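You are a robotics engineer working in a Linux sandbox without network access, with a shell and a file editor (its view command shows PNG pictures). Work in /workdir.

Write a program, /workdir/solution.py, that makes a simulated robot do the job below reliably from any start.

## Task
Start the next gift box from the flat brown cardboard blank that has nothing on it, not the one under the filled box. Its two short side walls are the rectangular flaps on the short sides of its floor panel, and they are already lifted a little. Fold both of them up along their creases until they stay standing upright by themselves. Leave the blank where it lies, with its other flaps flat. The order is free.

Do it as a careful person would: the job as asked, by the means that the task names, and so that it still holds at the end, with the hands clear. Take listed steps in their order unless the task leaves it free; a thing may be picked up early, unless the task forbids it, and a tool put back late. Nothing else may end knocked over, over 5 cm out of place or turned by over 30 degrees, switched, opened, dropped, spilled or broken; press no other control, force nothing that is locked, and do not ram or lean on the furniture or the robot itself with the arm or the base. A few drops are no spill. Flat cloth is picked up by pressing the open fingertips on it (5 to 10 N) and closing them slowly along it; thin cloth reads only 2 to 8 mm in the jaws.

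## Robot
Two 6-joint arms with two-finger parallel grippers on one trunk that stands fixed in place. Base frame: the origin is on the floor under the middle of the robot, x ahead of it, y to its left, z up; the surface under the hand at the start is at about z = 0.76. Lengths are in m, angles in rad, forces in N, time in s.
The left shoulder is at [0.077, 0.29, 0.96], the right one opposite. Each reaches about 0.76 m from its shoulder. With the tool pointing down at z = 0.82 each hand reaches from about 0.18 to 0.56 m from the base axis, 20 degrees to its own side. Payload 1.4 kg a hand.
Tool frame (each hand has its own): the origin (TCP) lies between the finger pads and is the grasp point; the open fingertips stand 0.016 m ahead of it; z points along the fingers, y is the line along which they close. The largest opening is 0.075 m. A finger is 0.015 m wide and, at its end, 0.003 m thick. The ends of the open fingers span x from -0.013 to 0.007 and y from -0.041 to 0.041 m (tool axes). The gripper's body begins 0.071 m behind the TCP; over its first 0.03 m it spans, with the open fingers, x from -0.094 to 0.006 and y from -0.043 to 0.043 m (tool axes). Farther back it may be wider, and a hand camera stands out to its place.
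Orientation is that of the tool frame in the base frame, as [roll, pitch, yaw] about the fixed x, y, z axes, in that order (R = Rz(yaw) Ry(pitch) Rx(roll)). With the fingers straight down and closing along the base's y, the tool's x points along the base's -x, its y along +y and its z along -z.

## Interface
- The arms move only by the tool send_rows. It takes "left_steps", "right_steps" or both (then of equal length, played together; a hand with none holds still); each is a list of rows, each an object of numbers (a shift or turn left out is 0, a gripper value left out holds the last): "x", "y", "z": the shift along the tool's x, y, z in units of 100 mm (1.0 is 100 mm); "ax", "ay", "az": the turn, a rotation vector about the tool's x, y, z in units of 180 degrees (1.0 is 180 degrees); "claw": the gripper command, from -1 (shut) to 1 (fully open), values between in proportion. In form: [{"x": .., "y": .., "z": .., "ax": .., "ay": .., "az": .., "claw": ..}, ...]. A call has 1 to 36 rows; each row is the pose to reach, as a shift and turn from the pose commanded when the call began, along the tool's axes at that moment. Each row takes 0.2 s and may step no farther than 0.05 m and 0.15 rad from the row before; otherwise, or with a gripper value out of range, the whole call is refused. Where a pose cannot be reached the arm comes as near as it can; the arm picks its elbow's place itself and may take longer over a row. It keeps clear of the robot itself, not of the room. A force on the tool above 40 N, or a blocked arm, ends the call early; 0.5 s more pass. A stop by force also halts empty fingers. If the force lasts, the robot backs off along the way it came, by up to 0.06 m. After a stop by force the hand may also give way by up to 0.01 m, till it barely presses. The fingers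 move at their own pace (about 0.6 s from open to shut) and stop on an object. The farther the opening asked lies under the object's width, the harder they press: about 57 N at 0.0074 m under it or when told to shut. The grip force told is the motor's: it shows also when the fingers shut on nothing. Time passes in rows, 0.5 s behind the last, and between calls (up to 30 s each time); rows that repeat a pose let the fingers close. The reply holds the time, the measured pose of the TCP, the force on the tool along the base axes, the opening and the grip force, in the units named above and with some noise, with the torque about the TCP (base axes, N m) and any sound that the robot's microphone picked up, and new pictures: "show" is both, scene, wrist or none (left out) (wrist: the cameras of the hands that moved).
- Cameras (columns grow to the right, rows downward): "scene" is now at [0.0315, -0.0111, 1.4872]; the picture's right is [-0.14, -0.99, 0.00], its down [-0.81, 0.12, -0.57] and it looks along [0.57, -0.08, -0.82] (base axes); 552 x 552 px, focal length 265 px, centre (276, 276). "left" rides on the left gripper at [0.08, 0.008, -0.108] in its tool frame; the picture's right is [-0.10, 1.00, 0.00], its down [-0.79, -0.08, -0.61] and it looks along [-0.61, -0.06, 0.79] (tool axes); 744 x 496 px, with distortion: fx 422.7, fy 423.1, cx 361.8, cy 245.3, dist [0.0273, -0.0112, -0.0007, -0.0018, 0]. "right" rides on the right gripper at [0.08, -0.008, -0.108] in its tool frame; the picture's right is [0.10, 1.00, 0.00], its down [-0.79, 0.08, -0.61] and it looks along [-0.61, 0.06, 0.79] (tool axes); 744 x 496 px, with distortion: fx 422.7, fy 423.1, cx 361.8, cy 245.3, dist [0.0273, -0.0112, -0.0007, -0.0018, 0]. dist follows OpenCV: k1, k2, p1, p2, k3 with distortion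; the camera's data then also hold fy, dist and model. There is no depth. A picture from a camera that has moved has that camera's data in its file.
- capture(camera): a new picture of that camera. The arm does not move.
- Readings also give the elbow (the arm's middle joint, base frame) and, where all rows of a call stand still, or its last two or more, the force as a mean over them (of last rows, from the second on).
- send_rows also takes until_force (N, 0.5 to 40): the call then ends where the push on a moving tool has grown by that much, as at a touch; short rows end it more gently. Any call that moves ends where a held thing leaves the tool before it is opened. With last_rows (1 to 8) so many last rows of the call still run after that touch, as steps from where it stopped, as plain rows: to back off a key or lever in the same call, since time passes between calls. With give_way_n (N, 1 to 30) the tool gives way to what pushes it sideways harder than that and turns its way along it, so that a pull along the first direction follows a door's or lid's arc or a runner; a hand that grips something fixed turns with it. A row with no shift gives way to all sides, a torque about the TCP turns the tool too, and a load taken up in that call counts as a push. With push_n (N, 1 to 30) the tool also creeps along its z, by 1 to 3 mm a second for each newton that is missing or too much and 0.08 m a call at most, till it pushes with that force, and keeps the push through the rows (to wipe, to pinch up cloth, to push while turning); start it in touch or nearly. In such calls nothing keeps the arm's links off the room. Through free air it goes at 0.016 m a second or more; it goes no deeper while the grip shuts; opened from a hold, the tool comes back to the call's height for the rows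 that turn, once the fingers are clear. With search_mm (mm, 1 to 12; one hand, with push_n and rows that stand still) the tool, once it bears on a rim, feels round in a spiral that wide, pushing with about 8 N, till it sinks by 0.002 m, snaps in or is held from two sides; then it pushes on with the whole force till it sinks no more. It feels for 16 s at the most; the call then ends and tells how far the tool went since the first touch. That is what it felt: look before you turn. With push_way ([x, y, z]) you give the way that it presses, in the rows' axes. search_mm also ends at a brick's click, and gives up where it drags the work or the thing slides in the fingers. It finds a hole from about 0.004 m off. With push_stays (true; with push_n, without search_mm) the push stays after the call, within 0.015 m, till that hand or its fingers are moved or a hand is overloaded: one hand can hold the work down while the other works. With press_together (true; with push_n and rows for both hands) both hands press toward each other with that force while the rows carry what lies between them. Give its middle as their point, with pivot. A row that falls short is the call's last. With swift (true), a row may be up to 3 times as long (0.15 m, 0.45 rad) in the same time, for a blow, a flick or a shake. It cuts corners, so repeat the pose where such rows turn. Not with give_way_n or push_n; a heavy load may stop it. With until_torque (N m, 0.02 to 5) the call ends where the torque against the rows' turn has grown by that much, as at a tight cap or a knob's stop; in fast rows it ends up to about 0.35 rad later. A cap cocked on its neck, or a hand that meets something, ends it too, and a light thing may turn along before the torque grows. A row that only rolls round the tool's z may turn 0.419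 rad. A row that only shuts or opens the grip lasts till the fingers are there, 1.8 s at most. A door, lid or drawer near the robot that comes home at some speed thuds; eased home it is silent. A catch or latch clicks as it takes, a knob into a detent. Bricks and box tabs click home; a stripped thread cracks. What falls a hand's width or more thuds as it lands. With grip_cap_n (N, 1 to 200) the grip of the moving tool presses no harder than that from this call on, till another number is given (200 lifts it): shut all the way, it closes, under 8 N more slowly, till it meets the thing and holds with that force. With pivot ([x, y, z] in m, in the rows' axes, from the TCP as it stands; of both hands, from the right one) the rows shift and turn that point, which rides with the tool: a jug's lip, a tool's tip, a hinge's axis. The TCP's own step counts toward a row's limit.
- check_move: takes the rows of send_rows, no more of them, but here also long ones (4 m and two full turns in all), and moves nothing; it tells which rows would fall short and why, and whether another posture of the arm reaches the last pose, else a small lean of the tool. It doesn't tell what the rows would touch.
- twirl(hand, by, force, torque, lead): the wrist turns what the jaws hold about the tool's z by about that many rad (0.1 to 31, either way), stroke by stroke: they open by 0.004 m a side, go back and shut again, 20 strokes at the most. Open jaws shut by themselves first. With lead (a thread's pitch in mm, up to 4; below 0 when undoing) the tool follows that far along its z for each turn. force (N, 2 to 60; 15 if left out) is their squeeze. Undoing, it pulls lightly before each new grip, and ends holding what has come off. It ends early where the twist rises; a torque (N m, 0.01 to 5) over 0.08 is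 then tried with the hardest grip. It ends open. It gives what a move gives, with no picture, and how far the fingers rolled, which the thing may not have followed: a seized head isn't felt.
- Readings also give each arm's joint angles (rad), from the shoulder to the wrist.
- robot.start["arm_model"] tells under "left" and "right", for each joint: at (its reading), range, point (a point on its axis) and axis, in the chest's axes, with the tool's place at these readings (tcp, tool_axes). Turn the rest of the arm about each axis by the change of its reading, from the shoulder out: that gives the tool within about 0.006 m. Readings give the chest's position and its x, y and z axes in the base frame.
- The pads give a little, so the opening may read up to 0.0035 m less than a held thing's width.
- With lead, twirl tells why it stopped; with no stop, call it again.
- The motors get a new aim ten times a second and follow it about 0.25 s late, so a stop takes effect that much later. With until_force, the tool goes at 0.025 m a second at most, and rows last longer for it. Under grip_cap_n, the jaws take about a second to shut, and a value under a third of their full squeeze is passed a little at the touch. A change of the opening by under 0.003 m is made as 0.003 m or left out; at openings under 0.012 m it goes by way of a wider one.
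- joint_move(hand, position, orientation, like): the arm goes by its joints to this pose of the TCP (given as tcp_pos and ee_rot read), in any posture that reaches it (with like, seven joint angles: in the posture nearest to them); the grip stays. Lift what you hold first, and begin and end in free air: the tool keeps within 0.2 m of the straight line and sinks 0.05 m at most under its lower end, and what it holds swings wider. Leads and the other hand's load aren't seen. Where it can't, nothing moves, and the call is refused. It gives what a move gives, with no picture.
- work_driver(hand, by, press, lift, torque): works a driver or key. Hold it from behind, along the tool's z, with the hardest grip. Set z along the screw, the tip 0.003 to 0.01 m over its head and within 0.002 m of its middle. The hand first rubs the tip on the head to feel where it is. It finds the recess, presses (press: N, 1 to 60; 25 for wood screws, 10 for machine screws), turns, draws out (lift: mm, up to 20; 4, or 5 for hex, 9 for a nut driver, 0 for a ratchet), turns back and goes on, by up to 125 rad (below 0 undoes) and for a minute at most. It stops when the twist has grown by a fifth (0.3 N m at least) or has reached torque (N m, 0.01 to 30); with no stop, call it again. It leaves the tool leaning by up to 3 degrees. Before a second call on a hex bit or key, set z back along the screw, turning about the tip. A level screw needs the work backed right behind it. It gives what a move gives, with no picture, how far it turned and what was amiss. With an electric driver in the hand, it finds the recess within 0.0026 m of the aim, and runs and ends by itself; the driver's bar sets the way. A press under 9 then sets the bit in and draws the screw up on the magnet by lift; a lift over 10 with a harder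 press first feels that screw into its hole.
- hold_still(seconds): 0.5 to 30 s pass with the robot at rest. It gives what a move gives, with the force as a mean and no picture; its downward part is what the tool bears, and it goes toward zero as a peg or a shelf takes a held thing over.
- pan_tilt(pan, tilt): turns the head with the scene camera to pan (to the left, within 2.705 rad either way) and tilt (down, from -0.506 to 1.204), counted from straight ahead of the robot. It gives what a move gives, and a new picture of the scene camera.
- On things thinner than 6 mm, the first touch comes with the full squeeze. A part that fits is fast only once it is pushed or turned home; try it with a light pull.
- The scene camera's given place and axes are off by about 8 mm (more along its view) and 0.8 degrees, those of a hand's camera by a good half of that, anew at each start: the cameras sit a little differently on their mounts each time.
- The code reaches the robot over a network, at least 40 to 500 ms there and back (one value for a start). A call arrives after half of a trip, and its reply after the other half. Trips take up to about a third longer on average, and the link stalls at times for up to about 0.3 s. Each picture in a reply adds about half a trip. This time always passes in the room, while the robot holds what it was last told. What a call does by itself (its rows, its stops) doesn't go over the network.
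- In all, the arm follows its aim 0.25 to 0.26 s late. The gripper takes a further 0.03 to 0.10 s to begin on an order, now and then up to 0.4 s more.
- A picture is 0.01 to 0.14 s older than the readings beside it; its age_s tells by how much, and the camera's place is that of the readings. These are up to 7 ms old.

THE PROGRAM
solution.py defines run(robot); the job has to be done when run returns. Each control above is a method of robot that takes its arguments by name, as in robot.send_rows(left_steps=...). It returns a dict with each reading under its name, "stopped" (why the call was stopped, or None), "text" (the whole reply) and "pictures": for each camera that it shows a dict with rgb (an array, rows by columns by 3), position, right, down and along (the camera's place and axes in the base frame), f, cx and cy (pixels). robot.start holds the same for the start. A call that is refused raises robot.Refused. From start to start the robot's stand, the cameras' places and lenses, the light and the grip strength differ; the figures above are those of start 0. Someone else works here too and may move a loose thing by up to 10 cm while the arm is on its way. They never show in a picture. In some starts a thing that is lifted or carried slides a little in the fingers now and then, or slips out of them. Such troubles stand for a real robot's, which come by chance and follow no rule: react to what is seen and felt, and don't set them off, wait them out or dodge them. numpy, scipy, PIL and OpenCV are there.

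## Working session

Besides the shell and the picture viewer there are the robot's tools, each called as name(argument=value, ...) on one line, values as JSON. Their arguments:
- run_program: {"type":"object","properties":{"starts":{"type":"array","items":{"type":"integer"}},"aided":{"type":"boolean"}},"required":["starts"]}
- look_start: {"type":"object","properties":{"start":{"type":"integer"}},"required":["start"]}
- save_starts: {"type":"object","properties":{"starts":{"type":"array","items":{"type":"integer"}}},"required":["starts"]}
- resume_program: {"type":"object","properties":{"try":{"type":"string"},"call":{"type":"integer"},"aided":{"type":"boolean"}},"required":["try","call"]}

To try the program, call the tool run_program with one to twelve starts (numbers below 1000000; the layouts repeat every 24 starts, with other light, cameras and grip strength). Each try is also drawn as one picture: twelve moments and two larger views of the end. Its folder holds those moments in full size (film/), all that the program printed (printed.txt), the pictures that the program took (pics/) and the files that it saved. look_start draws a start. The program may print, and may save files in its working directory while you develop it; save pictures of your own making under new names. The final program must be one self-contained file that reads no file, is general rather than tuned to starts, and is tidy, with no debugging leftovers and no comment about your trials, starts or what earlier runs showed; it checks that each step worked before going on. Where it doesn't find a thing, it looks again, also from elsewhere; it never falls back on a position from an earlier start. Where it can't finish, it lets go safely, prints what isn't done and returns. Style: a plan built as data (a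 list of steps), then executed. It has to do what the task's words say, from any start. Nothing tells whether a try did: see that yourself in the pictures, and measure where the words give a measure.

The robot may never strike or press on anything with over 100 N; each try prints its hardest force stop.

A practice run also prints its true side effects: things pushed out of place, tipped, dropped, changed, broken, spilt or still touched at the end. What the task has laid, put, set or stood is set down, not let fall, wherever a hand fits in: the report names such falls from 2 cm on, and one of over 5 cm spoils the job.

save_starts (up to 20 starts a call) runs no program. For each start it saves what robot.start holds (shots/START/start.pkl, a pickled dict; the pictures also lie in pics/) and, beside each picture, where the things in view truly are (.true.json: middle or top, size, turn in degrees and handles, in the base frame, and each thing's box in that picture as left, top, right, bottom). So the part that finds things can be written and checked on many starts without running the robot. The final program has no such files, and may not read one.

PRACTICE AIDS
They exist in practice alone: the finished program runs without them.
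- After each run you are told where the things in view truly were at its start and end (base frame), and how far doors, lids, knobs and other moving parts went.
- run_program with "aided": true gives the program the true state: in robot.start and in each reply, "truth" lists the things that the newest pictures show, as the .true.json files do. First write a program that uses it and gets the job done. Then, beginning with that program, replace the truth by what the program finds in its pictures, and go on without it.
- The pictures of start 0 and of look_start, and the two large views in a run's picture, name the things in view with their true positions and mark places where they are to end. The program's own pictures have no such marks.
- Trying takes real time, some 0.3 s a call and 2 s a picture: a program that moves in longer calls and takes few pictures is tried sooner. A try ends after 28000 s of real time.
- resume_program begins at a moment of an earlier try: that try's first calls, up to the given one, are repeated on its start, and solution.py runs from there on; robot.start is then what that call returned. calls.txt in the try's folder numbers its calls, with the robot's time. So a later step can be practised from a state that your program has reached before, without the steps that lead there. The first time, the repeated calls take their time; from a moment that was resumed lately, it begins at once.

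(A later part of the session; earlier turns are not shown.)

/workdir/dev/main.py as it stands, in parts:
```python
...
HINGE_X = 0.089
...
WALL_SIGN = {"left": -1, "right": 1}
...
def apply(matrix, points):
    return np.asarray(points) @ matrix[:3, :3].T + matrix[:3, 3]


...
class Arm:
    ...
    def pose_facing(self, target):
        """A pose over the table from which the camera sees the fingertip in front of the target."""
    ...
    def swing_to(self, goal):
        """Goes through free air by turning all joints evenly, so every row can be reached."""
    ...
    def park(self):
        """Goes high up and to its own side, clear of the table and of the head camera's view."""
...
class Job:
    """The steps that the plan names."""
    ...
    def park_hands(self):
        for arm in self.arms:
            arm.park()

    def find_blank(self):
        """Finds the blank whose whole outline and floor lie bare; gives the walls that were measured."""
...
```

run_program(starts=[9,22,0], aided=true)

```text
start 9: the program ran to its end; ended at 112 s after 74 calls; force stops 0; side effects: none; picture: runs/015_start9/film.png
truly, at the start (base frame, m): lower blank left wall middle [0.35, 0.131, 0.776], turned to 30.0 degrees (shut 90.0, open 0.0); lower blank right wall middle [0.513, -0.032, 0.776], turned to 30.0 degrees (shut 90.0, open 0.0); lower blank left back tab middle [0.417, 0.206, 0.761], turned to 0.0 degrees (shut 90.0, open 0.0); lower blank front wall middle [0.361, -0.021, 0.761], turned to 0.0 degrees (shut 90.0, open 0.0); lower blank left front tab middle [0.276, 0.06, 0.761], turned to 0.0 degrees (shut 90.0, open 0.0); flat box blank middle [0.431, 0.05, 0.761], turned -45.0 degrees; lower blank back wall middle [0.502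, 0.12, 0.761], turned to 0.0 degrees (shut 90.0, open 0.0); lower blank left lid wing middle [0.488, 0.262, 0.761], turned to 0.0 degrees (shut 90.0, open 0.0); lower blank right front tab middle [0.442, -0.106, 0.761], turned to -0.0 degrees (shut 90.0, open 0.0); lower blank lid middle [0.571, 0.19, 0.761], turned to -0.0 degrees (shut 90.0, open 0.0); lower blank right back tab middle [0.588, 0.035, 0.761], turned to 0.0 degrees (shut 90.0, open 0.0); gift with a red bow middle [0.32, 0.472, 0.859], turned -44.0 degrees; lower blank tuck flap middle [0.628, 0.246, 0.761], turned to -0.0 degrees (shut 90.0, open 0.0); lower blank right lid wing middle [0.643, 0.107, 0.761], turned to 0.0 degrees (shut 90.0, open 0.0); maroon gift middle [0.319, 0.474, 0.792], turned -45.0 degrees
truly, at the end (base frame, m): lower blank left wall middle [0.367, 0.118, 0.791], turned to 90.5 degrees (shut 90.0, open 0.0); lower blank right wall middle [0.49, -0.011, 0.791], turned to 91.1 degrees (shut 90.0, open 0.0); gift with a red bow middle [0.32, 0.472, 0.859], turned -44.0 degrees; maroon gift middle [0.319, 0.474, 0.792], turned -45.0 degrees; lower blank left back tab middle [0.418, 0.21, 0.761], turned to 0.0 degrees (shut 90.0, open 0.0); lower blank left lid wing middle [0.491, 0.264, 0.761], turned to 0.0 degrees (shut 90.0, open 0.0); lower blank left front tab middle [0.274, 0.067, 0.761], turned to 0.0 degrees (shut 90.0, open 0.0); lower blank right front tab middle [0.435, -0.102, 0.761], turned to 0.0 degrees (shut 90.0, open 0.0); lower blank back wall middle [0.501, 0.122, 0.761], turned to 0.0 degrees (shut 90.0, open 0.0); gift with a pink bow middle [0.458, 0.607, 0.859], turned -46.0 degrees; flat box blank middle [0.429, 0.053, 0.761], turned -46.0 degrees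; lower blank lid middle [0.572, 0.19, 0.761], turned to -0.0 degrees (shut 90.0, open 0.0); lower blank front wall middle [0.357, -0.015, 0.761], turned to 0.0 degrees (shut 90.0, open 0.0); lower blank tuck flap middle [0.63, 0.245, 0.761], turned to 0.0 degrees (shut 90.0, open 0.0)
truly, parts that move: lower blank left wall turns from 90 (shut) to 0 (open) degrees: 30 at the start, 29.8 to 90.5 on the way, 90.5 at the end; lower blank right wall turns from 90 (shut) to 0 (open) degrees: 30 at the start, 30 to 91.1 on the way, 91.1 at the end; lower blank left back tab turns from 90 (shut) to 0 (open) degrees: 0 at the start, 0 to 0 on the way, 0 at the end; lower blank front wall turns from 90 (shut) to 0 (open) degrees: 0 at the start, 0 to 0 on the way, 0 at the end; lower blank left front tab turns from 90 (shut) to 0 (open) degrees: 0 at the start, 0 to 0 on the way, 0 at the end; lower blank back wall turns from 90 (shut) to 0 (open) degrees: 0 at the start, 0 to 0 on the way, 0 at the end; lower blank left lid wing turns from 90 (shut) to 0 (open) degrees: 0 at the start, 0 to 0 on the way, 0 at the end; lower blank right front tab turns from 90 (shut) to 0 (open) degrees: -0 at the start, -0 to -0 on the way, 0 at the end
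 L=29.8 R=91.1 [0.426, 0.055] -47.0 tip=[-164.5  -20.8   12.1] lag=[-0.1  0.3 -1.9] elb=151 skew=2.8
      go to=[-157.1  -20.    14.7] got=[-157.   -20.6   13.1]
      go to=[-150.1  -20.    14.7] got=[-150.2  -18.9   15.1]
      go to=[-142.1  -20.    14.7] got=[-142.7  -20.9   14.5]
      go to=[-136.8  -20.    23.2] got=[-140.1  -21.7   19.7]
  #19 t=82 l hits=251 0.91 ang=[33.1 89.2] sd=[0.4 1.8] d=1mm/0.1 TRUE L=33.6 R=91.1 [0.426, 0.055] -47.0 tip=[-140.4  -20.5   19.9] lag=[ 3.5 -1.   2.9] elb=145 skew=2.6
      go to=[-133.9  -20.    28.2] got=[-134.6  -19.6   27.6]
  #20 t=84 l hits=257 0.97 ang=[41.  88.7] sd=[0.4 1.5] d=2mm/0.1 TRUE L=41.8 R=91.1 [0.428, 0.054] -47.0 tip=[-135.7  -19.5   27.7] lag=[ 3.  -1.7  3.5] elb=143 skew=2.6
      go to=[-128.2  -20.    35. ] got=[-128.7  -20.3   35.1]
  #21 t=87 l hits=240 0.98 ang=[50.  88.9] sd=[0.4 1.4] d=2mm/0.2 TRUE L=51.0 R=91.1 [0.428, 0.053] -46.0 tip=[-129.2  -19.4   35.1] lag=[ 2.8 -1.6  3.2] elb=141 skew=2.6
      go to=[-120.6  -20.    41.2] got=[-119.2  -20.    41.9]
  #22 t=89 l hits=197 0.92 ang=[62.8 89.5] sd=[0.9 2. ] d=2mm/0.1 TRUE L=63.1 R=91.1 [0.429, 0.053] -46.0 tip=[-117.2  -18.5   41.6] lag=[ 0.9 -0.6  2.3] elb=139 skew=2.5
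      go to=[-106.4  -20.    41.6] got=[-106.9  -19.1   44.9]
  #23 t=91 l hits=207 0.93 ang=[74.1 88.6] sd=[0.8 1.7] d=1mm/0.1 TRUE L=74.5 R=91.1 [0.429, 0.053] -46.0 tip=[-107.1  -19.1   46.2] lag=[-0.1 -1.5 -1.3] elb=137 skew=2.4
      go to=[-98.5 -20.   46.2] got=[-98.1 -20.7  45.8]
  #24 t=93 l hits=204 0.92 ang=[87.1 88.9] sd=[1.  1.6] d=0mm/0.0 TRUE L=87.6 R=91.1 [0.429, 0.053] -46.0 tip=[-97.7 -20.   45.9] lag=[-0.7 -1.  -1.1] elb=135 skew=2.4
      go to=[-96.  -20.   45.9] got=[-97.4 -21.7  46. ]
  #25 t=95 l hits=204 0.92 ang=[88.3 88.8] sd=[1.2 1.7] d=0mm/0.0 TRUE L=88.9 R=91.1 [0.429, 0.053] -46.0 tip=[-96.8 -20.8  46.1] lag=[ 0.4 -0.9 -1.3] elb=135 skew=2.4
      go to=[-95.8 -20.   46.1] got=[-96.4 -20.9  46. ]
  #26 t=97 l hits=204 0.91 ang=[89.9 88.8] sd=[1.2 1.6] d=0mm/0.0 TRUE L=90.5 R=91.1 [0.429, 0.053] -46.0 tip=[-95.7 -20.3  46. ] lag=[ 0.5 -0.5 -1.2] elb=135 skew=2.4
      go to=[-107.7  -20.3   46. ] got=[-106.6  -21.7   42.9]
  #27 t=106 l hits=528 0.99 ang=[89.3 89.6] sd=[ 0.4 11.5] d=5mm/1.8 TRUE L=90.5 R=91.1 [0.429, 0.053] -46.0 tip=[-137.8   -1.9  168. ] lag=[ 1.1 -0.1 -1.5] elb=90 skew=2.4
  #28 t=112 l+r hits=433 0.97 ang=[88.1 94.8] sd=[2.1 2.5] d=29mm/2.4 TRUE L=90.5 R=91.1 [0.429, 0.053] -46.0
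Both side walls stand upright.

start 22: the program ran to its end; ended at 107 s after 70 calls; force stops 0; side effects: none; picture: runs/015_start22/film.png
truly, at the start (base frame, m): lower blank left wall middle [0.385, 0.096, 0.776], turned to 30.0 degrees (shut 90.0, open 0.0); lower blank right wall middle [0.548, -0.067, 0.776], turned to 30.0 degrees (shut 90.0, open 0.0); lower blank front wall middle [0.396, -0.056, 0.761], turned to 0.0 degrees (shut 90.0, open 0.0); lower blank right front tab middle [0.477, -0.141, 0.761], turned to -0.0 degrees (shut 90.0, open 0.0); lower blank left back tab middle [0.452, 0.17, 0.761], turned to 0.0 degrees (shut 90.0, open 0.0); lower blank left front tab middle [0.311, 0.025, 0.761], turned to 0.0 degrees (shut 90.0, open 0.0); flat box blank middle [0.467, 0.014, 0.761], turned -45.0 degrees; gift with a red bow middle [0.356, 0.436, 0.859], turned -44.0 degrees; lower blank left lid wing middle [0.524, 0.226, 0.761], turned to 0.0 degrees (shut 90.0, open 0.0); maroon gift middle [0.355, 0.438, 0.792], turned -45.0 degrees; lower blank back wall middle [0.537, 0.085, 0.761], turned to 0.0 degrees (shut 90.0, open 0.0); lower blank right back tab middle [0.623, -0.001, 0.761], turned to 0.0 degrees (shut 90.0, open 0.0); lower blank lid middle [0.607, 0.154, 0.761], turned to -0.0 degrees (shut 90.0, open 0.0); lower blank tuck flap middle [0.663, 0.211, 0.761], turned to -0.0 degrees (shut 90.0, open 0.0); lower blank right lid wing middle [0.679, 0.071, 0.761], turned to 0.0 degrees (shut 90.0, open 0.0); gift with a pink bow middle [0.494, 0.571, 0.859], turned -46.0 degrees
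truly, at the end (base frame, m): lower blank left wall middle [0.404, 0.078, 0.791], turned to 90.4 degrees (shut 90.0, open 0.0); lower blank right wall middle [0.529, -0.049, 0.791], turned to 90.5 degrees (shut 90.0, open 0.0); gift with a red bow middle [0.356, 0.436, 0.859], turned -44.0 degrees; maroon gift middle [0.355, 0.438, 0.792], turned -45.0 degrees; lower blank left back tab middle [0.453, 0.171, 0.761], turned to 0.0 degrees (shut 90.0, open 0.0); lower blank right front tab middle [0.476, -0.141, 0.761], turned to 0.0 degrees (shut 90.0, open 0.0); lower blank left lid wing middle [0.525, 0.226, 0.761], turned to 0.0 degrees (shut 90.0, open 0.0); gift with a pink bow middle [0.494, 0.571, 0.859], turned -46.0 degrees; lower blank front wall middle [0.396, -0.056, 0.761], turned to 0.0 degrees (shut 90.0, open 0.0); lower blank left front tab middle [0.311, 0.026, 0.761], turned to 0.0 degrees (shut 90.0, open 0.0); lower blank back wall middle [0.537, 0.084, 0.761], turned to 0.0 degrees (shut 90.0, open 0.0); flat box blank middle [0.466, 0.014, 0.761], turned -45.0 degrees; lower blank lid middle [0.607, 0.154, 0.761], turned to -0.0 degrees (shut 90.0, open 0.0)
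truly, parts that move: lower blank left wall turns from 90 (shut) to 0 (open) degrees: 30 at the start, 29.9 to 90.4 on the way, 90.4 at the end; lower blank right wall turns from 90 (shut) to 0 (open) degrees: 30 at the start, 30 to 90.5 on the way, 90.5 at the end; lower blank front wall turns from 90 (shut) to 0 (open) degrees: 0 at the start, 0 to 0.1 on the way, 0 at the end; lower blank right front tab turns from 90 (shut) to 0 (open) degrees: -0 at the start, -0 to -0 on the way, 0 at the end; lower blank left back tab turns from 90 (shut) to 0 (open) degrees: 0 at the start, 0 to 0 on the way, 0 at the end; lower blank left front tab turns from 90 (shut) to 0 (open) degrees: 0 at the start, 0 to 0 on the way, 0 at the end; lower blank left lid wing turns from 90 (shut) to 0 (open) degrees: 0 at the start, 0 to 0 on the way, 0 at the end; lower blank back wall turns from 90 (shut) to 0 (open) degrees: 0 at the start, 0 to 0 on the way, 0 at the end
 [0.464, 0.017] -46.0 tip=[-183.4  -18.5   43.7] lag=[ 3.9 -3.1 -0. ] elb=141 skew=3.1
      go to=[-163.8  -20.    12. ] got=[-161.5  -20.6   12.3]
  #17 t=73 l hits=284 0.96 ang=[29.6 88.7] sd=[ 0.3 11.2] d=1mm/0.1 TRUE L=29.9 R=90.5 [0.464, 0.017] -46.0 tip=[-161.4  -18.7   12.5] lag=[ 1.9 -1.3 -0.5] elb=139 skew=3.2
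      go to=[-156.9  -20.    15. ] got=[-155.   -19.5   16. ]
      go to=[-149.9  -20.    15. ] got=[-149.4  -20.    15.8]
      go to=[-141.9  -20.    15. ] got=[-143.   -20.2   14.6]
      go to=[-137.1  -20.    23.3] got=[-139.3  -20.6   19.1]
  #18 t=79 l hits=275 0.95 ang=[34.2 87.3] sd=[0.4 2.7] d=3mm/0.2 TRUE L=34.6 R=90.5 [0.465, 0.016] -46.0 tip=[-140.9  -18.6   18.5] lag=[ 2.1 -1.8  2.3] elb=134 skew=3.2
      go to=[-134.3  -20.    26.7] got=[-135.9  -21.    24. ]
  #19 t=82 l hits=276 0.94 ang=[40.4 87.9] sd=[0.4 2.3] d=3mm/0.3 TRUE L=40.9 R=90.5 [0.466, 0.015] -45.0 tip=[-137.4  -19.6   23.9] lag=[ 3.3 -2.3  4.7] elb=132 skew=3.3
      go to=[-129.9  -20.    31.3] got=[-130.5  -21.2   30.3]
  #20 t=84 l hits=286 0.96 ang=[48.9 88.7] sd=[0.4 1.6] d=2mm/0.2 TRUE L=49.6 R=90.5 [0.466, 0.014] -45.0 tip=[-131.3  -19.6   30.8] lag=[ 3.8 -2.2  5.4] elb=130 skew=3.3
      go to=[-122.8  -20.    37. ] got=[-122.3  -19.    38.7]
  #21 t=86 l hits=288 0.98 ang=[60.4 88.2] sd=[0.4 1.3] d=1mm/0.1 TRUE L=60.7 R=90.5 [0.466, 0.014] -45.0 tip=[-121.5  -18.1   39.1] lag=[ 2.  -2.8  3.4] elb=127 skew=3.5
      go to=[-110.7  -20.    39.9] got=[-108.2  -21.3   45.8]
  #22 t=88 l hits=288 0.97 ang=[74.4 87.6] sd=[0.5 1.4] d=1mm/0.1 TRUE L=74.7 R=90.5 [0.466, 0.014] -45.0 tip=[-107.9  -19.9   46.2] lag=[ 0.7 -0.6 -2.6] elb=125 skew=3.5
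      go to=[-99.3 -20.   46.2] got=[-100.1  -20.3   45.5]
  #23 t=90 l hits=290 0.96 ang=[83.8 88. ] sd=[0.7 1.1] d=1mm/0.1 TRUE L=84.1 R=90.5 [0.466, 0.014] -45.0 tip=[-99.9 -19.6  45.5] lag=[ 0.6 -1.  -2.4] elb=123 skew=3.6
      go to=[-96.3 -20.   45.5] got=[-96.4 -20.4  44.9]
  #24 t=92 l hits=289 0.95 ang=[90.1 88. ] sd=[0.7 1.1] d=1mm/0.1 TRUE L=90.4 R=90.5 [0.466, 0.014] -45.0 tip=[-95.7 -19.7  45.2] lag=[ 0.4 -1.1 -2. ] elb=122 skew=3.6
      go to=[-107.7  -19.7   45.2] got=[-109.   -22.5   38.4]
  #25 t=101 l hits=545 0.98 ang=[89.1 88.8] sd=[ 0.5 11.4] d=21mm/4.3 TRUE L=90.4 R=90.5 [0.466, 0.014] -45.0 tip=[-164.8    3.9  180.9] lag=[ 1.1 -0.9 -0.9] elb=79 skew=3.2
  #26 t=107 l+r hits=480 0.97 ang=[87.6 90.7] sd=[1.6 2. ] d=8mm/0.9 TRUE L=90.4 R=90.5 [0.466, 0.014] -45.0
Both side walls stand upright.

start 0: the program ran to its end; ended at 156 s after 101 calls; force stops 0; side effects: none; picture: runs/015_start0/film.png
truly, at the start (base frame, m): lower blank left wall middle [0.42, 0.061, 0.776], turned to 30.0 degrees (shut 90.0, open 0.0); lower blank right wall middle [0.584, -0.103, 0.776], turned to 30.0 degrees (shut 90.0, open 0.0); lower blank left front tab middle [0.347, -0.011, 0.761], turned to 0.0 degrees (shut 90.0, open 0.0); lower blank left back tab middle [0.487, 0.135, 0.761], turned to 0.0 degrees (shut 90.0, open 0.0); lower blank front wall middle [0.432, -0.091, 0.761], turned to 0.0 degrees (shut 90.0, open 0.0); gift with a red bow middle [0.391, 0.401, 0.859], turned -44.0 degrees; lower blank right front tab middle [0.513, -0.176, 0.761], turned to -0.0 degrees (shut 90.0, open 0.0); maroon gift middle [0.39, 0.403, 0.792], turned -45.0 degrees; flat box blank middle [0.502, -0.021, 0.761], turned -45.0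 degrees; lower blank left lid wing middle [0.559, 0.191, 0.761], turned to 0.0 degrees (shut 90.0, open 0.0); lower blank back wall middle [0.572, 0.049, 0.761], turned to 0.0 degrees (shut 90.0, open 0.0); lower blank lid middle [0.642, 0.119, 0.761], turned to -0.0 degrees (shut 90.0, open 0.0); lower blank right back tab middle [0.658, -0.036, 0.761], turned to 0.0 degrees (shut 90.0, open 0.0); lower blank tuck flap middle [0.698, 0.176, 0.761], turned to -0.0 degrees (shut 90.0, open 0.0)
truly, at the end (base frame, m): lower blank left wall middle [0.43, 0.071, 0.791], turned to 89.2 degrees (shut 90.0, open 0.0); lower blank right wall middle [0.544, -0.067, 0.791], turned to 90.6 degrees (shut 90.0, open 0.0); gift with a red bow middle [0.391, 0.401, 0.859], turned -44.0 degrees; maroon gift middle [0.39, 0.403, 0.792], turned -45.0 degrees; lower blank left back tab middle [0.487, 0.159, 0.761], turned to 0.0 degrees (shut 90.0, open 0.0); lower blank right front tab middle [0.483, -0.154, 0.761], turned to 0.0 degrees (shut 90.0, open 0.0); gift with a pink bow middle [0.529, 0.536, 0.859], turned -46.0 degrees; lower blank front wall middle [0.41, -0.061, 0.761], turned to 0.0 degrees (shut 90.0, open 0.0); lower blank left lid wing middle [0.564, 0.208, 0.761], turned to 0.0 degrees (shut 90.0, open 0.0); lower blank left front tab middle [0.333, 0.027, 0.761], turned to 0.0 degrees (shut 90.0, open 0.0); lower blank back wall middle [0.564, 0.065, 0.761], turned to 0.0 degrees (shut 90.0, open 0.0); flat box blank middle [0.487, 0.002, 0.761], turned -50.0 degrees; tape dispenser middle [0.423, 0.657, 0.805], turned -52.0 degrees
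truly, parts that move: lower blank left wall turns from 90 (shut) to 0 (open) degrees: 30 at the start, 29.8 to 89.2 on the way, 89.2 at the end; lower blank right wall turns from 90 (shut) to 0 (open) degrees: 30 at the start, 30 to 90.6 on the way, 90.6 at the end; lower blank left front tab turns from 90 (shut) to 0 (open) degrees: 0 at the start, 0 to 0 on the way, 0 at the end; lower blank left back tab turns from 90 (shut) to 0 (open) degrees: 0 at the start, 0 to 0 on the way, 0 at the end; lower blank front wall turns from 90 (shut) to 0 (open) degrees: 0 at the start, 0 to 0 on the way, 0 at the end; lower blank right front tab turns from 90 (shut) to 0 (open) degrees: -0 at the start, -0 to 0.1 on the way, 0 at the end; lower blank left lid wing turns from 90 (shut) to 0 (open) degrees: 0 at the start, 0 to 0 on the way, 0 at the end; lower blank back wall turns from 90 (shut) to 0 (open) degrees: 0 at the start, 0 to 0 on the way, 0 at the end
0.002] -50.0 tip=[-152.7  -12.1  161.2] lag=[ 0.3 -0.5 -1.4] elb=69 skew=1.1
  stroke left left out=True along=-0.02 lean=25 tilt=0 entry=[-142.1  -20.    34.1]
  #31 t=120 l hits=248 0.97 ang=[59.6 89. ] sd=[1.4 2.2] d=4mm/1.2 TRUE L=60.2 R=90.6 [0.487, 0.002] -50.0 tip=[-177.4  -16.8  106.5] lag=[-0.1 -0.2  3.5] elb=124 skew=1.2
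      go to=[-156.1  -20.    64.1] got=[-155.   -18.6   72.1]
  #32 t=122 l hits=219 0.98 ang=[59.9 88.8] sd=[2.2 1.9] d=1mm/0.4 TRUE L=60.2 R=90.6 [0.487, 0.002] -50.0 tip=[-156.4  -17.1   72.2] lag=[-1.1 -0.7 -4. ] elb=125 skew=0.9
      go to=[-142.1  -20.    34.1] got=[-140.5  -20.6   34.3]
  #33 t=126 l hits=232 0.98 ang=[59.9 87.5] sd=[0.7 1.7] d=1mm/0.1 TRUE L=60.2 R=90.6 [0.487, 0.002] -50.0 tip=[-142.2  -20.7   34.4] lag=[-0.9  0.4 -3.7] elb=126 skew=1.1
      go to=[-134.7  -20.    37.5] got=[-136.2  -21.    36. ]
      go to=[-127.7  -20.    37.5] got=[-127.   -19.6   37.3]
      go to=[-119.7  -20.    37.5] got=[-120.   -19.9   38. ]
      go to=[-109.3  -20.    39.1] got=[-109.9  -20.2   39.2]
  #34 t=133 l hits=214 0.98 ang=[63.4 87.9] sd=[0.6 1.3] d=1mm/0.1 TRUE L=64.0 R=90.6 [0.487, 0.002] -50.0 tip=[-111.7  -20.2   38.1] lag=[ 1.5 -0.9 -2.3] elb=119 skew=1.1
      go to=[-101.   -20.    38.1] got=[-100.1  -19.2   38.3]
  #35 t=135 l hits=204 0.95 ang=[73.8 88.4] sd=[0.8 1.2] d=1mm/0.2 TRUE L=74.1 R=90.6 [0.487, 0.002] -50.0 tip=[-100.6  -19.8   38.2] lag=[ 1.  -1.1 -2.3] elb=116 skew=1.1
      go to=[-93.4 -20.   38.2] got=[-93.  -19.4  37.9]
  #36 t=137 l hits=197 0.95 ang=[81.  88.4] sd=[0.9 1.3] d=0mm/0.0 TRUE L=81.4 R=90.6 [0.487, 0.002] -50.0 tip=[-93.9 -19.5  37.4] lag=[ 0.9 -1.4 -1.7] elb=114 skew=1.1
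      go to=[-89.6 -20.   37.4] got=[-89.  -19.6  38.1]
  #37 t=139 l hits=199 0.94 ang=[86.3 88.4] sd=[1.1 1.2] d=0mm/0.1 TRUE L=86.7 R=90.6 [0.487, 0.002] -50.0 tip=[-89.6 -20.1  38. ] lag=[ 1.2 -1.6 -2.3] elb=114 skew=1.1
      go to=[-87.9 -20.   38. ] got=[-86.7 -19.4  37.8]
  #38 t=141 l hits=196 0.94 ang=[88.8 88.6] sd=[1.  1.2] d=0mm/0.0 TRUE L=89.2 R=90.6 [0.487, 0.002] -50.0 tip=[-87.6 -19.8  37.4] lag=[ 0.6 -1.5 -1.8] elb=113 skew=1.1
      go to=[-99.6 -19.8  37.4] got=[-98.8 -22.6  30.8]
  #39 t=150 l hits=526 1.00 ang=[87.9 90.3] sd=[ 0.5 11.5] d=3mm/1.7 TRUE L=89.2 R=90.6 [0.487, 0.002] -50.0 tip=[-179.9  -18.4  171.3] lag=[ 0.3  0.4 -0.7] elb=91 skew=1.3
  #40 t=156 l+r hits=473 0.98 ang=[87.2 90.6] sd=[1.7 2. ] d=12mm/1.1 TRUE L=89.2 R=90.6 [0.487, 0.002] -50.0
Both side walls stand upright.
```

```bash
cd /workdir && python dev/contact.py 015 -g | grep -v "overlap=-" | awk '/start|stroke/{n=0} /go to/{n++; if(n>6||n<2) next} {print}' | cut -c1-100
```

```text
s/015_start0
   stroke right right out=True along=-0.04 lean=15 tilt=40
       go to=[163.6 -40.   12.3] got=[162.8 -39.7  13.2]
      ang= 30.0 d= 75.1 z= 13.5 overlap= 16.8 gap= 21.2 lagz= -4.0 slide= 0.0 elb=67
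       go to=[160.4 -40.   15.4] got=[162.3 -38.1  14.5]
       go to=[153.4 -40.   15.4] got=[150.6 -43.5   2.4]
       go to=[145.4 -40.   15.4] got=[146.3 -37.6  16.8]
       go to=[140.2 -40.   25.5] got=[141.9 -38.9  26.9]
      ang= 31.1 d= 54.4 z= 26.6 overlap=  4.8 gap= -0.1 lagz=  6.9 slide= 0.0 elb=72
      ang= 34.7 d= 52.1 z= 29.9 overlap=  4.7 gap= -0.1 lagz=  6.2 slide= 2.8 elb=74
      ang= 36.7 d= 50.8 z= 31.6 overlap=  4.7 gap= -0.2 lagz=  6.1 slide= 9.4 elb=76
      ang= 38.6 d= 49.4 z= 32.8 overlap=  5.1 gap= -0.4 lagz=  6.3 slide=13.9 elb=78
      ang= 41.2 d= 47.7 z= 34.8 overlap=  5.2 gap= -0.5 lagz=  6.2 slide=18.9 elb=80
      ang= 44.7 d= 45.3 z= 37.0 overlap=  5.7 gap= -0.3 lagz=  5.6 slide=24.7 elb=83
      ang= 48.7 d= 42.2 z= 38.4 overlap=  7.2 gap= -0.1 lagz=  5.5 slide=29.7 elb=85
      ang= 59.3 d= 32.2 z= 40.3 overlap= 11.9 gap= -0.6 lagz=  6.0 slide=29.7 elb=88
      ang= 69.1 d= 22.9 z= 41.3 overlap= 15.4 gap= -0.2 lagz=  6.1 slide=29.7 elb=89
      ang= 79.6 d= 12.2 z= 40.6 overlap= 19.1 gap=  0.1 lagz=  6.9 slide=29.7 elb=91
      ang= 86.4 d=  5.7 z= 40.2 overlap= 20.4 gap=  0.1 lagz=  7.0 slide=29.7 elb=92
      ang= 89.0 d=  3.9 z= 40.6 overlap= 20.1 gap=  0.1 lagz=  6.8 slide=29.7 elb=92
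      ang= 90.5 d=  3.0 z= 40.7 overlap= 20.0 gap=  0.3 lagz=  6.8 slide=29.7 elb=92
   stroke left left out=True along=-0.02 lean=25 tilt=0
       go to=[-163.8  -20.    12. ] got=[-163.2  -19.9   11.8]
      ang= 29.8 d= 75.2 z= 11.8 overlap= 18.4 gap= 25.6 lagz= -1.8 slide= 0.0 elb=135
       go to=[-157.1  -20.    14.6] got=[-157.1  -19.8   14.2]
       go to=[-150.1  -20.    14.6] got=[-149.6  -19.6   15.1]
       go to=[-142.1  -20.    14.6] got=[-142.1  -20.    14.8]
       go to=[-136.2  -20.    23.6] got=[-137.9  -21.5   19.3]
      ang= 29.8 d= 50.0 z= 18.2 overlap= 12.0 gap= -1.6 lagz=  2.6 slide= 0.0 elb=128
      ang= 34.0 d= 48.0 z= 22.4 overlap= 11.5 gap= -1.6 lagz=  6.8 slide= 1.0 elb=127
      ang= 42.4 d= 42.9 z= 29.8 overlap= 11.1 gap= -1.3 lagz=  7.2 slide= 2.2 elb=125
      ang= 53.5 d= 34.7 z= 38.1 overlap= 10.7 gap= -1.0 lagz=  6.1 slide= 2.2 elb=122
      ang= 60.2 d= 23.4 z= 48.5 overlap=  4.2 gap= -8.5 lagz=  1.1 slide= 2.2 elb=120
      ang= 60.2 d= 11.3 z= 49.9 overlap=  2.8 gap=-21.1 lagz= -0.9 slide= 2.2 elb=118
   Setback: the fingers missed the left wall
   stroke left left out=True along=-0.02 lean=25 tilt=0
       go to=[-142.1  -20.    34.1] got=[-140.5  -20.6   34.3]
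      ang= 60.2 d= 53.2 z= 34.4 overlap= 18.3 gap= 25.8 lagz= -3.7 slide= 0.0 elb=126
       go to=[-134.7  -20.    37.5] got=[-136.2  -21.    36. ]
       go to=[-127.7  -20.    37.5] got=[-127.   -19.6   37.3]
       go to=[-119.7  -20.    37.5] got=[-120.   -19.9   38. ]
       go to=[-109.3  -20.    39.1] got=[-109.9  -20.2   39.2]
      ang= 64.0 d= 22.7 z= 38.1 overlap= 16.5 gap= -1.7 lagz= -2.3 slide= 0.0 elb=119
      ang= 74.1 d= 11.6 z= 38.2 overlap= 20.2 gap= -2.4 lagz= -2.3 slide= 0.0 elb=116
      ang= 81.4 d=  4.9 z= 37.4 overlap= 22.6 gap= -3.7 lagz= -1.7 slide= 0.0 elb=114
      ang= 86.7 d=  0.6 z= 38.0 overlap= 22.6 gap= -4.4 lagz= -2.3 slide= 0.0 elb=114
      ang= 89.2 d= -1.4 z= 37.4 overlap= 23.3 gap= -4.7 lagz= -1.8 slide= 0.0 elb=113
/015_start22
   stroke right right out=True along=-0.04 lean=25 tilt=40
       go to=[163.6 -40.   12.2] got=[164.7 -41.5  11.6]
      ang= 30.0 d= 75.6 z= 12.5 overlap= 17.8 gap= 25.3 lagz= -4.5 slide= 0.0 elb=69
       go to=[157.4 -40.   15.4] got=[159.4 -38.1  11.5]
       go to=[150.4 -40.   15.4] got=[148.3 -43.6   6.5]
       go to=[142.4 -40.   15.4] got=[142.8 -37.9  16.7]
       go to=[136.7 -40.   25.4] got=[137.2 -41.2  25. ]
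      ang= 32.5 d= 50.5 z= 23.3 overlap=  9.3 gap= -1.0 lagz=  6.7 slide= 1.4 elb=75
      ang= 38.8 d= 47.3 z= 29.9 overlap=  8.1 gap= -0.7 lagz=  6.5 slide= 2.8 elb=76
      ang= 48.0 d= 39.9 z= 34.6 overlap= 10.5 gap= -0.8 lagz=  6.4 slide= 4.2 elb=78
      ang= 57.6 d= 31.9 z= 40.5 overlap= 10.8 gap= -0.7 lagz=  6.2 slide= 4.2 elb=80
      ang= 66.6 d= 23.1 z= 43.1 overlap= 12.6 gap= -0.5 lagz=  6.0 slide= 4.2 elb=82
      ang= 76.4 d= 13.4 z= 43.4 overlap= 15.6 gap= -0.2 lagz=  5.7 slide= 4.2 elb=84
      ang= 85.4 d=  6.2 z= 42.7 overlap= 17.8 gap= -0.3 lagz=  6.4 slide= 4.2 elb=86
      ang= 90.3 d=  2.5 z= 42.1 overlap= 18.6 gap= -0.3 lagz=  6.8 slide= 4.2 elb=86
   stroke left left out=True along=-0.02 lean=25 tilt=0
       go to=[-163.8  -20.    12. ] got=[-161.5  -20.6   12.3]
      ang= 29.9 d= 72.4 z= 12.5 overlap= 17.8 gap= 22.6 lagz= -0.5 slide= 0.0 elb=139
       go to=[-156.9  -20.    15. ] got=[-155.   -19.5   16. ]
       go to=[-149.9  -20.    15. ] got=[-149.4  -20.    15.8]
       go to=[-141.9  -20.    15. ] got=[-143.   -20.2   14.6]
       go to=[-137.1  -20.    23.3] got=[-139.3  -20.6   19.1]
      ang= 34.6 d= 51.9 z= 18.5 overlap= 16.0 gap=  4.1 lagz=  2.3 slide= 1.4 elb=134
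      ang= 40.9 d= 48.4 z= 23.9 overlap= 15.8 gap=  4.5 lagz=  4.7 slide= 2.8 elb=132
      ang= 49.6 d= 42.3 z= 30.8 overlap= 15.4 gap=  4.9 lagz=  5.4 slide= 3.6 elb=130
      ang= 60.7 d= 32.5 z= 39.1 overlap= 13.8 gap=  4.1 lagz=  3.4 slide= 3.6 elb=127
      ang= 74.7 d= 18.9 z= 46.2 overlap= 12.3 gap=  3.2 lagz= -2.6 slide= 3.6 elb=125
      ang= 84.1 d= 10.9 z= 45.5 overlap= 14.9 gap=  3.3 lagz= -2.4 slide= 3.6 elb=123
      ang= 90.4 d=  6.7 z= 45.2 overlap= 15.5 gap=  4.3 lagz= -2.0 slide= 3.6 elb=122
s/015_start9
   stroke right right out=True along=-0.04 lean=25 tilt=35
       go to=[163.5 -40.   12.5] got=[163.5 -40.2  10.6]
      ang= 30.0 d= 73.3 z= 11.8 overlap= 18.5 gap= 23.3 lagz= -5.6 slide= 0.0 elb=76
       go to=[157.2 -40.   15.5] got=[157.8 -40.3   8.9]
       go to=[150.2 -40.   15.5] got=[149.3 -41.7   9.8]
       go to=[142.2 -40.   15.5] got=[142.3 -40.8  15.4]
       go to=[136.2 -40.   24.1] got=[138.3 -37.7  24.8]
      ang= 32.5 d= 50.6 z= 24.5 overlap=  8.1 gap= -1.2 lagz=  5.5 slide= 0.0 elb=79
      ang= 39.3 d= 46.8 z= 30.3 overlap=  8.1 gap= -0.8 lagz=  5.0 slide= 2.8 elb=81
      ang= 46.1 d= 42.3 z= 34.6 overlap=  9.1 gap= -0.1 lagz=  5.2 slide= 5.7 elb=83
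      ang= 55.3 d= 34.1 z= 39.0 overlap= 10.9 gap= -0.3 lagz=  5.5 slide= 7.1 elb=85
      ang= 64.7 d= 25.2 z= 42.5 overlap= 12.4 gap= -0.2 lagz=  5.9 slide= 7.1 elb=86
      ang= 76.3 d= 13.4 z= 43.6 overlap= 15.4 gap= -0.4 lagz=  5.0 slide= 7.1 elb=88
      ang= 85.2 d=  6.3 z= 43.8 overlap= 16.7 gap= -0.4 lagz=  4.9 slide= 7.1 elb=89
      ang= 89.0 d=  3.3 z= 43.9 overlap= 16.8 gap= -0.4 lagz=  4.6 slide= 7.1 elb=90
      ang= 91.0 d=  1.7 z= 43.2 overlap= 17.5 gap= -0.5 lagz=  5.4 slide= 7.1 elb=90
   stroke left left out=True along=-0.02 lean=25 tilt=0
       go to=[-163.7  -20.    12.1] got=[-165.7  -21.8   12. ]
      ang= 29.8 d= 75.5 z= 12.1 overlap= 18.1 gap= 25.8 lagz= -1.9 slide= 0.0 elb=151
       go to=[-157.1  -20.    14.7] got=[-157.   -20.6   13.1]
       go to=[-150.1  -20.    14.7] got=[-150.2  -18.9   15.1]
       go to=[-142.1  -20.    14.7] got=[-142.7  -20.9   14.5]
       go to=[-136.8  -20.    23.2] got=[-140.1  -21.7   19.7]
      ang= 33.6 d= 51.4 z= 19.9 overlap= 13.7 gap=  2.3 lagz=  2.9 slide= 0.0 elb=145
      ang= 41.8 d= 46.7 z= 27.7 overlap= 12.8 gap=  2.5 lagz=  3.5 slide= 2.2 elb=143
      ang= 51.0 d= 40.2 z= 35.1 overlap= 12.1 gap=  2.8 lagz=  3.2 slide= 2.8 elb=141
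      ang= 63.1 d= 28.2 z= 41.6 overlap= 12.5 gap=  1.7 lagz=  2.3 slide= 3.6 elb=139
      ang= 74.5 d= 18.1 z= 46.2 overlap= 12.3 gap=  2.2 lagz= -1.3 slide= 3.6 elb=137
      ang= 87.6 d=  8.7 z= 45.9 overlap= 14.7 gap=  4.0 lagz= -1.1 slide= 3.6 elb=135
      ang= 88.9 d=  7.8 z= 46.1 overlap= 14.6 gap=  4.2 lagz= -1.3 slide= 3.6 elb=135
      ang= 90.5 d=  6.7 z= 46.0 overlap= 14.7 gap=  4.4 lagz= -1.2 slide= 3.6 elb=135
```

```bash
cd /workdir && cp dev/main.py dev/main_v5.py && cat dev/main.py > solution.py && cat >> solution.py <<'EOF'

import pickle
def run(robot):
    job = Job(robot); job.park_hands(); job.find_blank(); out = []
    for wall, arm in zip(("left", "right"), job.arms):
        target = apply(job.blank, [WALL_SIGN[wall] * HINGE_X * 0.5, 0.01, 0])
        arm.swing_to(arm.pose_facing(target))
        for claw in (-1, -0.2, 0.3):
            r = robot.send_rows(**{f"{arm.side}_steps": [dict(claw=claw)] * 4})
            pic = robot.capture(camera=arm.side)
            out.append(dict(side=arm.side, claw=claw, gap=r[f"{arm.side}_finger_gap"], gap2=pic.get(f"{arm.side}_finger_gap"), pic=pic["pictures"][arm.side], mount=arm.given_mount))
            print(arm.side, claw, out[-1]['gap'], out[-1]['gap2'])
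        arm.park()
    pickle.dump(out, open("slot.pkl", "wb"))
EOF
```

```text
(no output)
```

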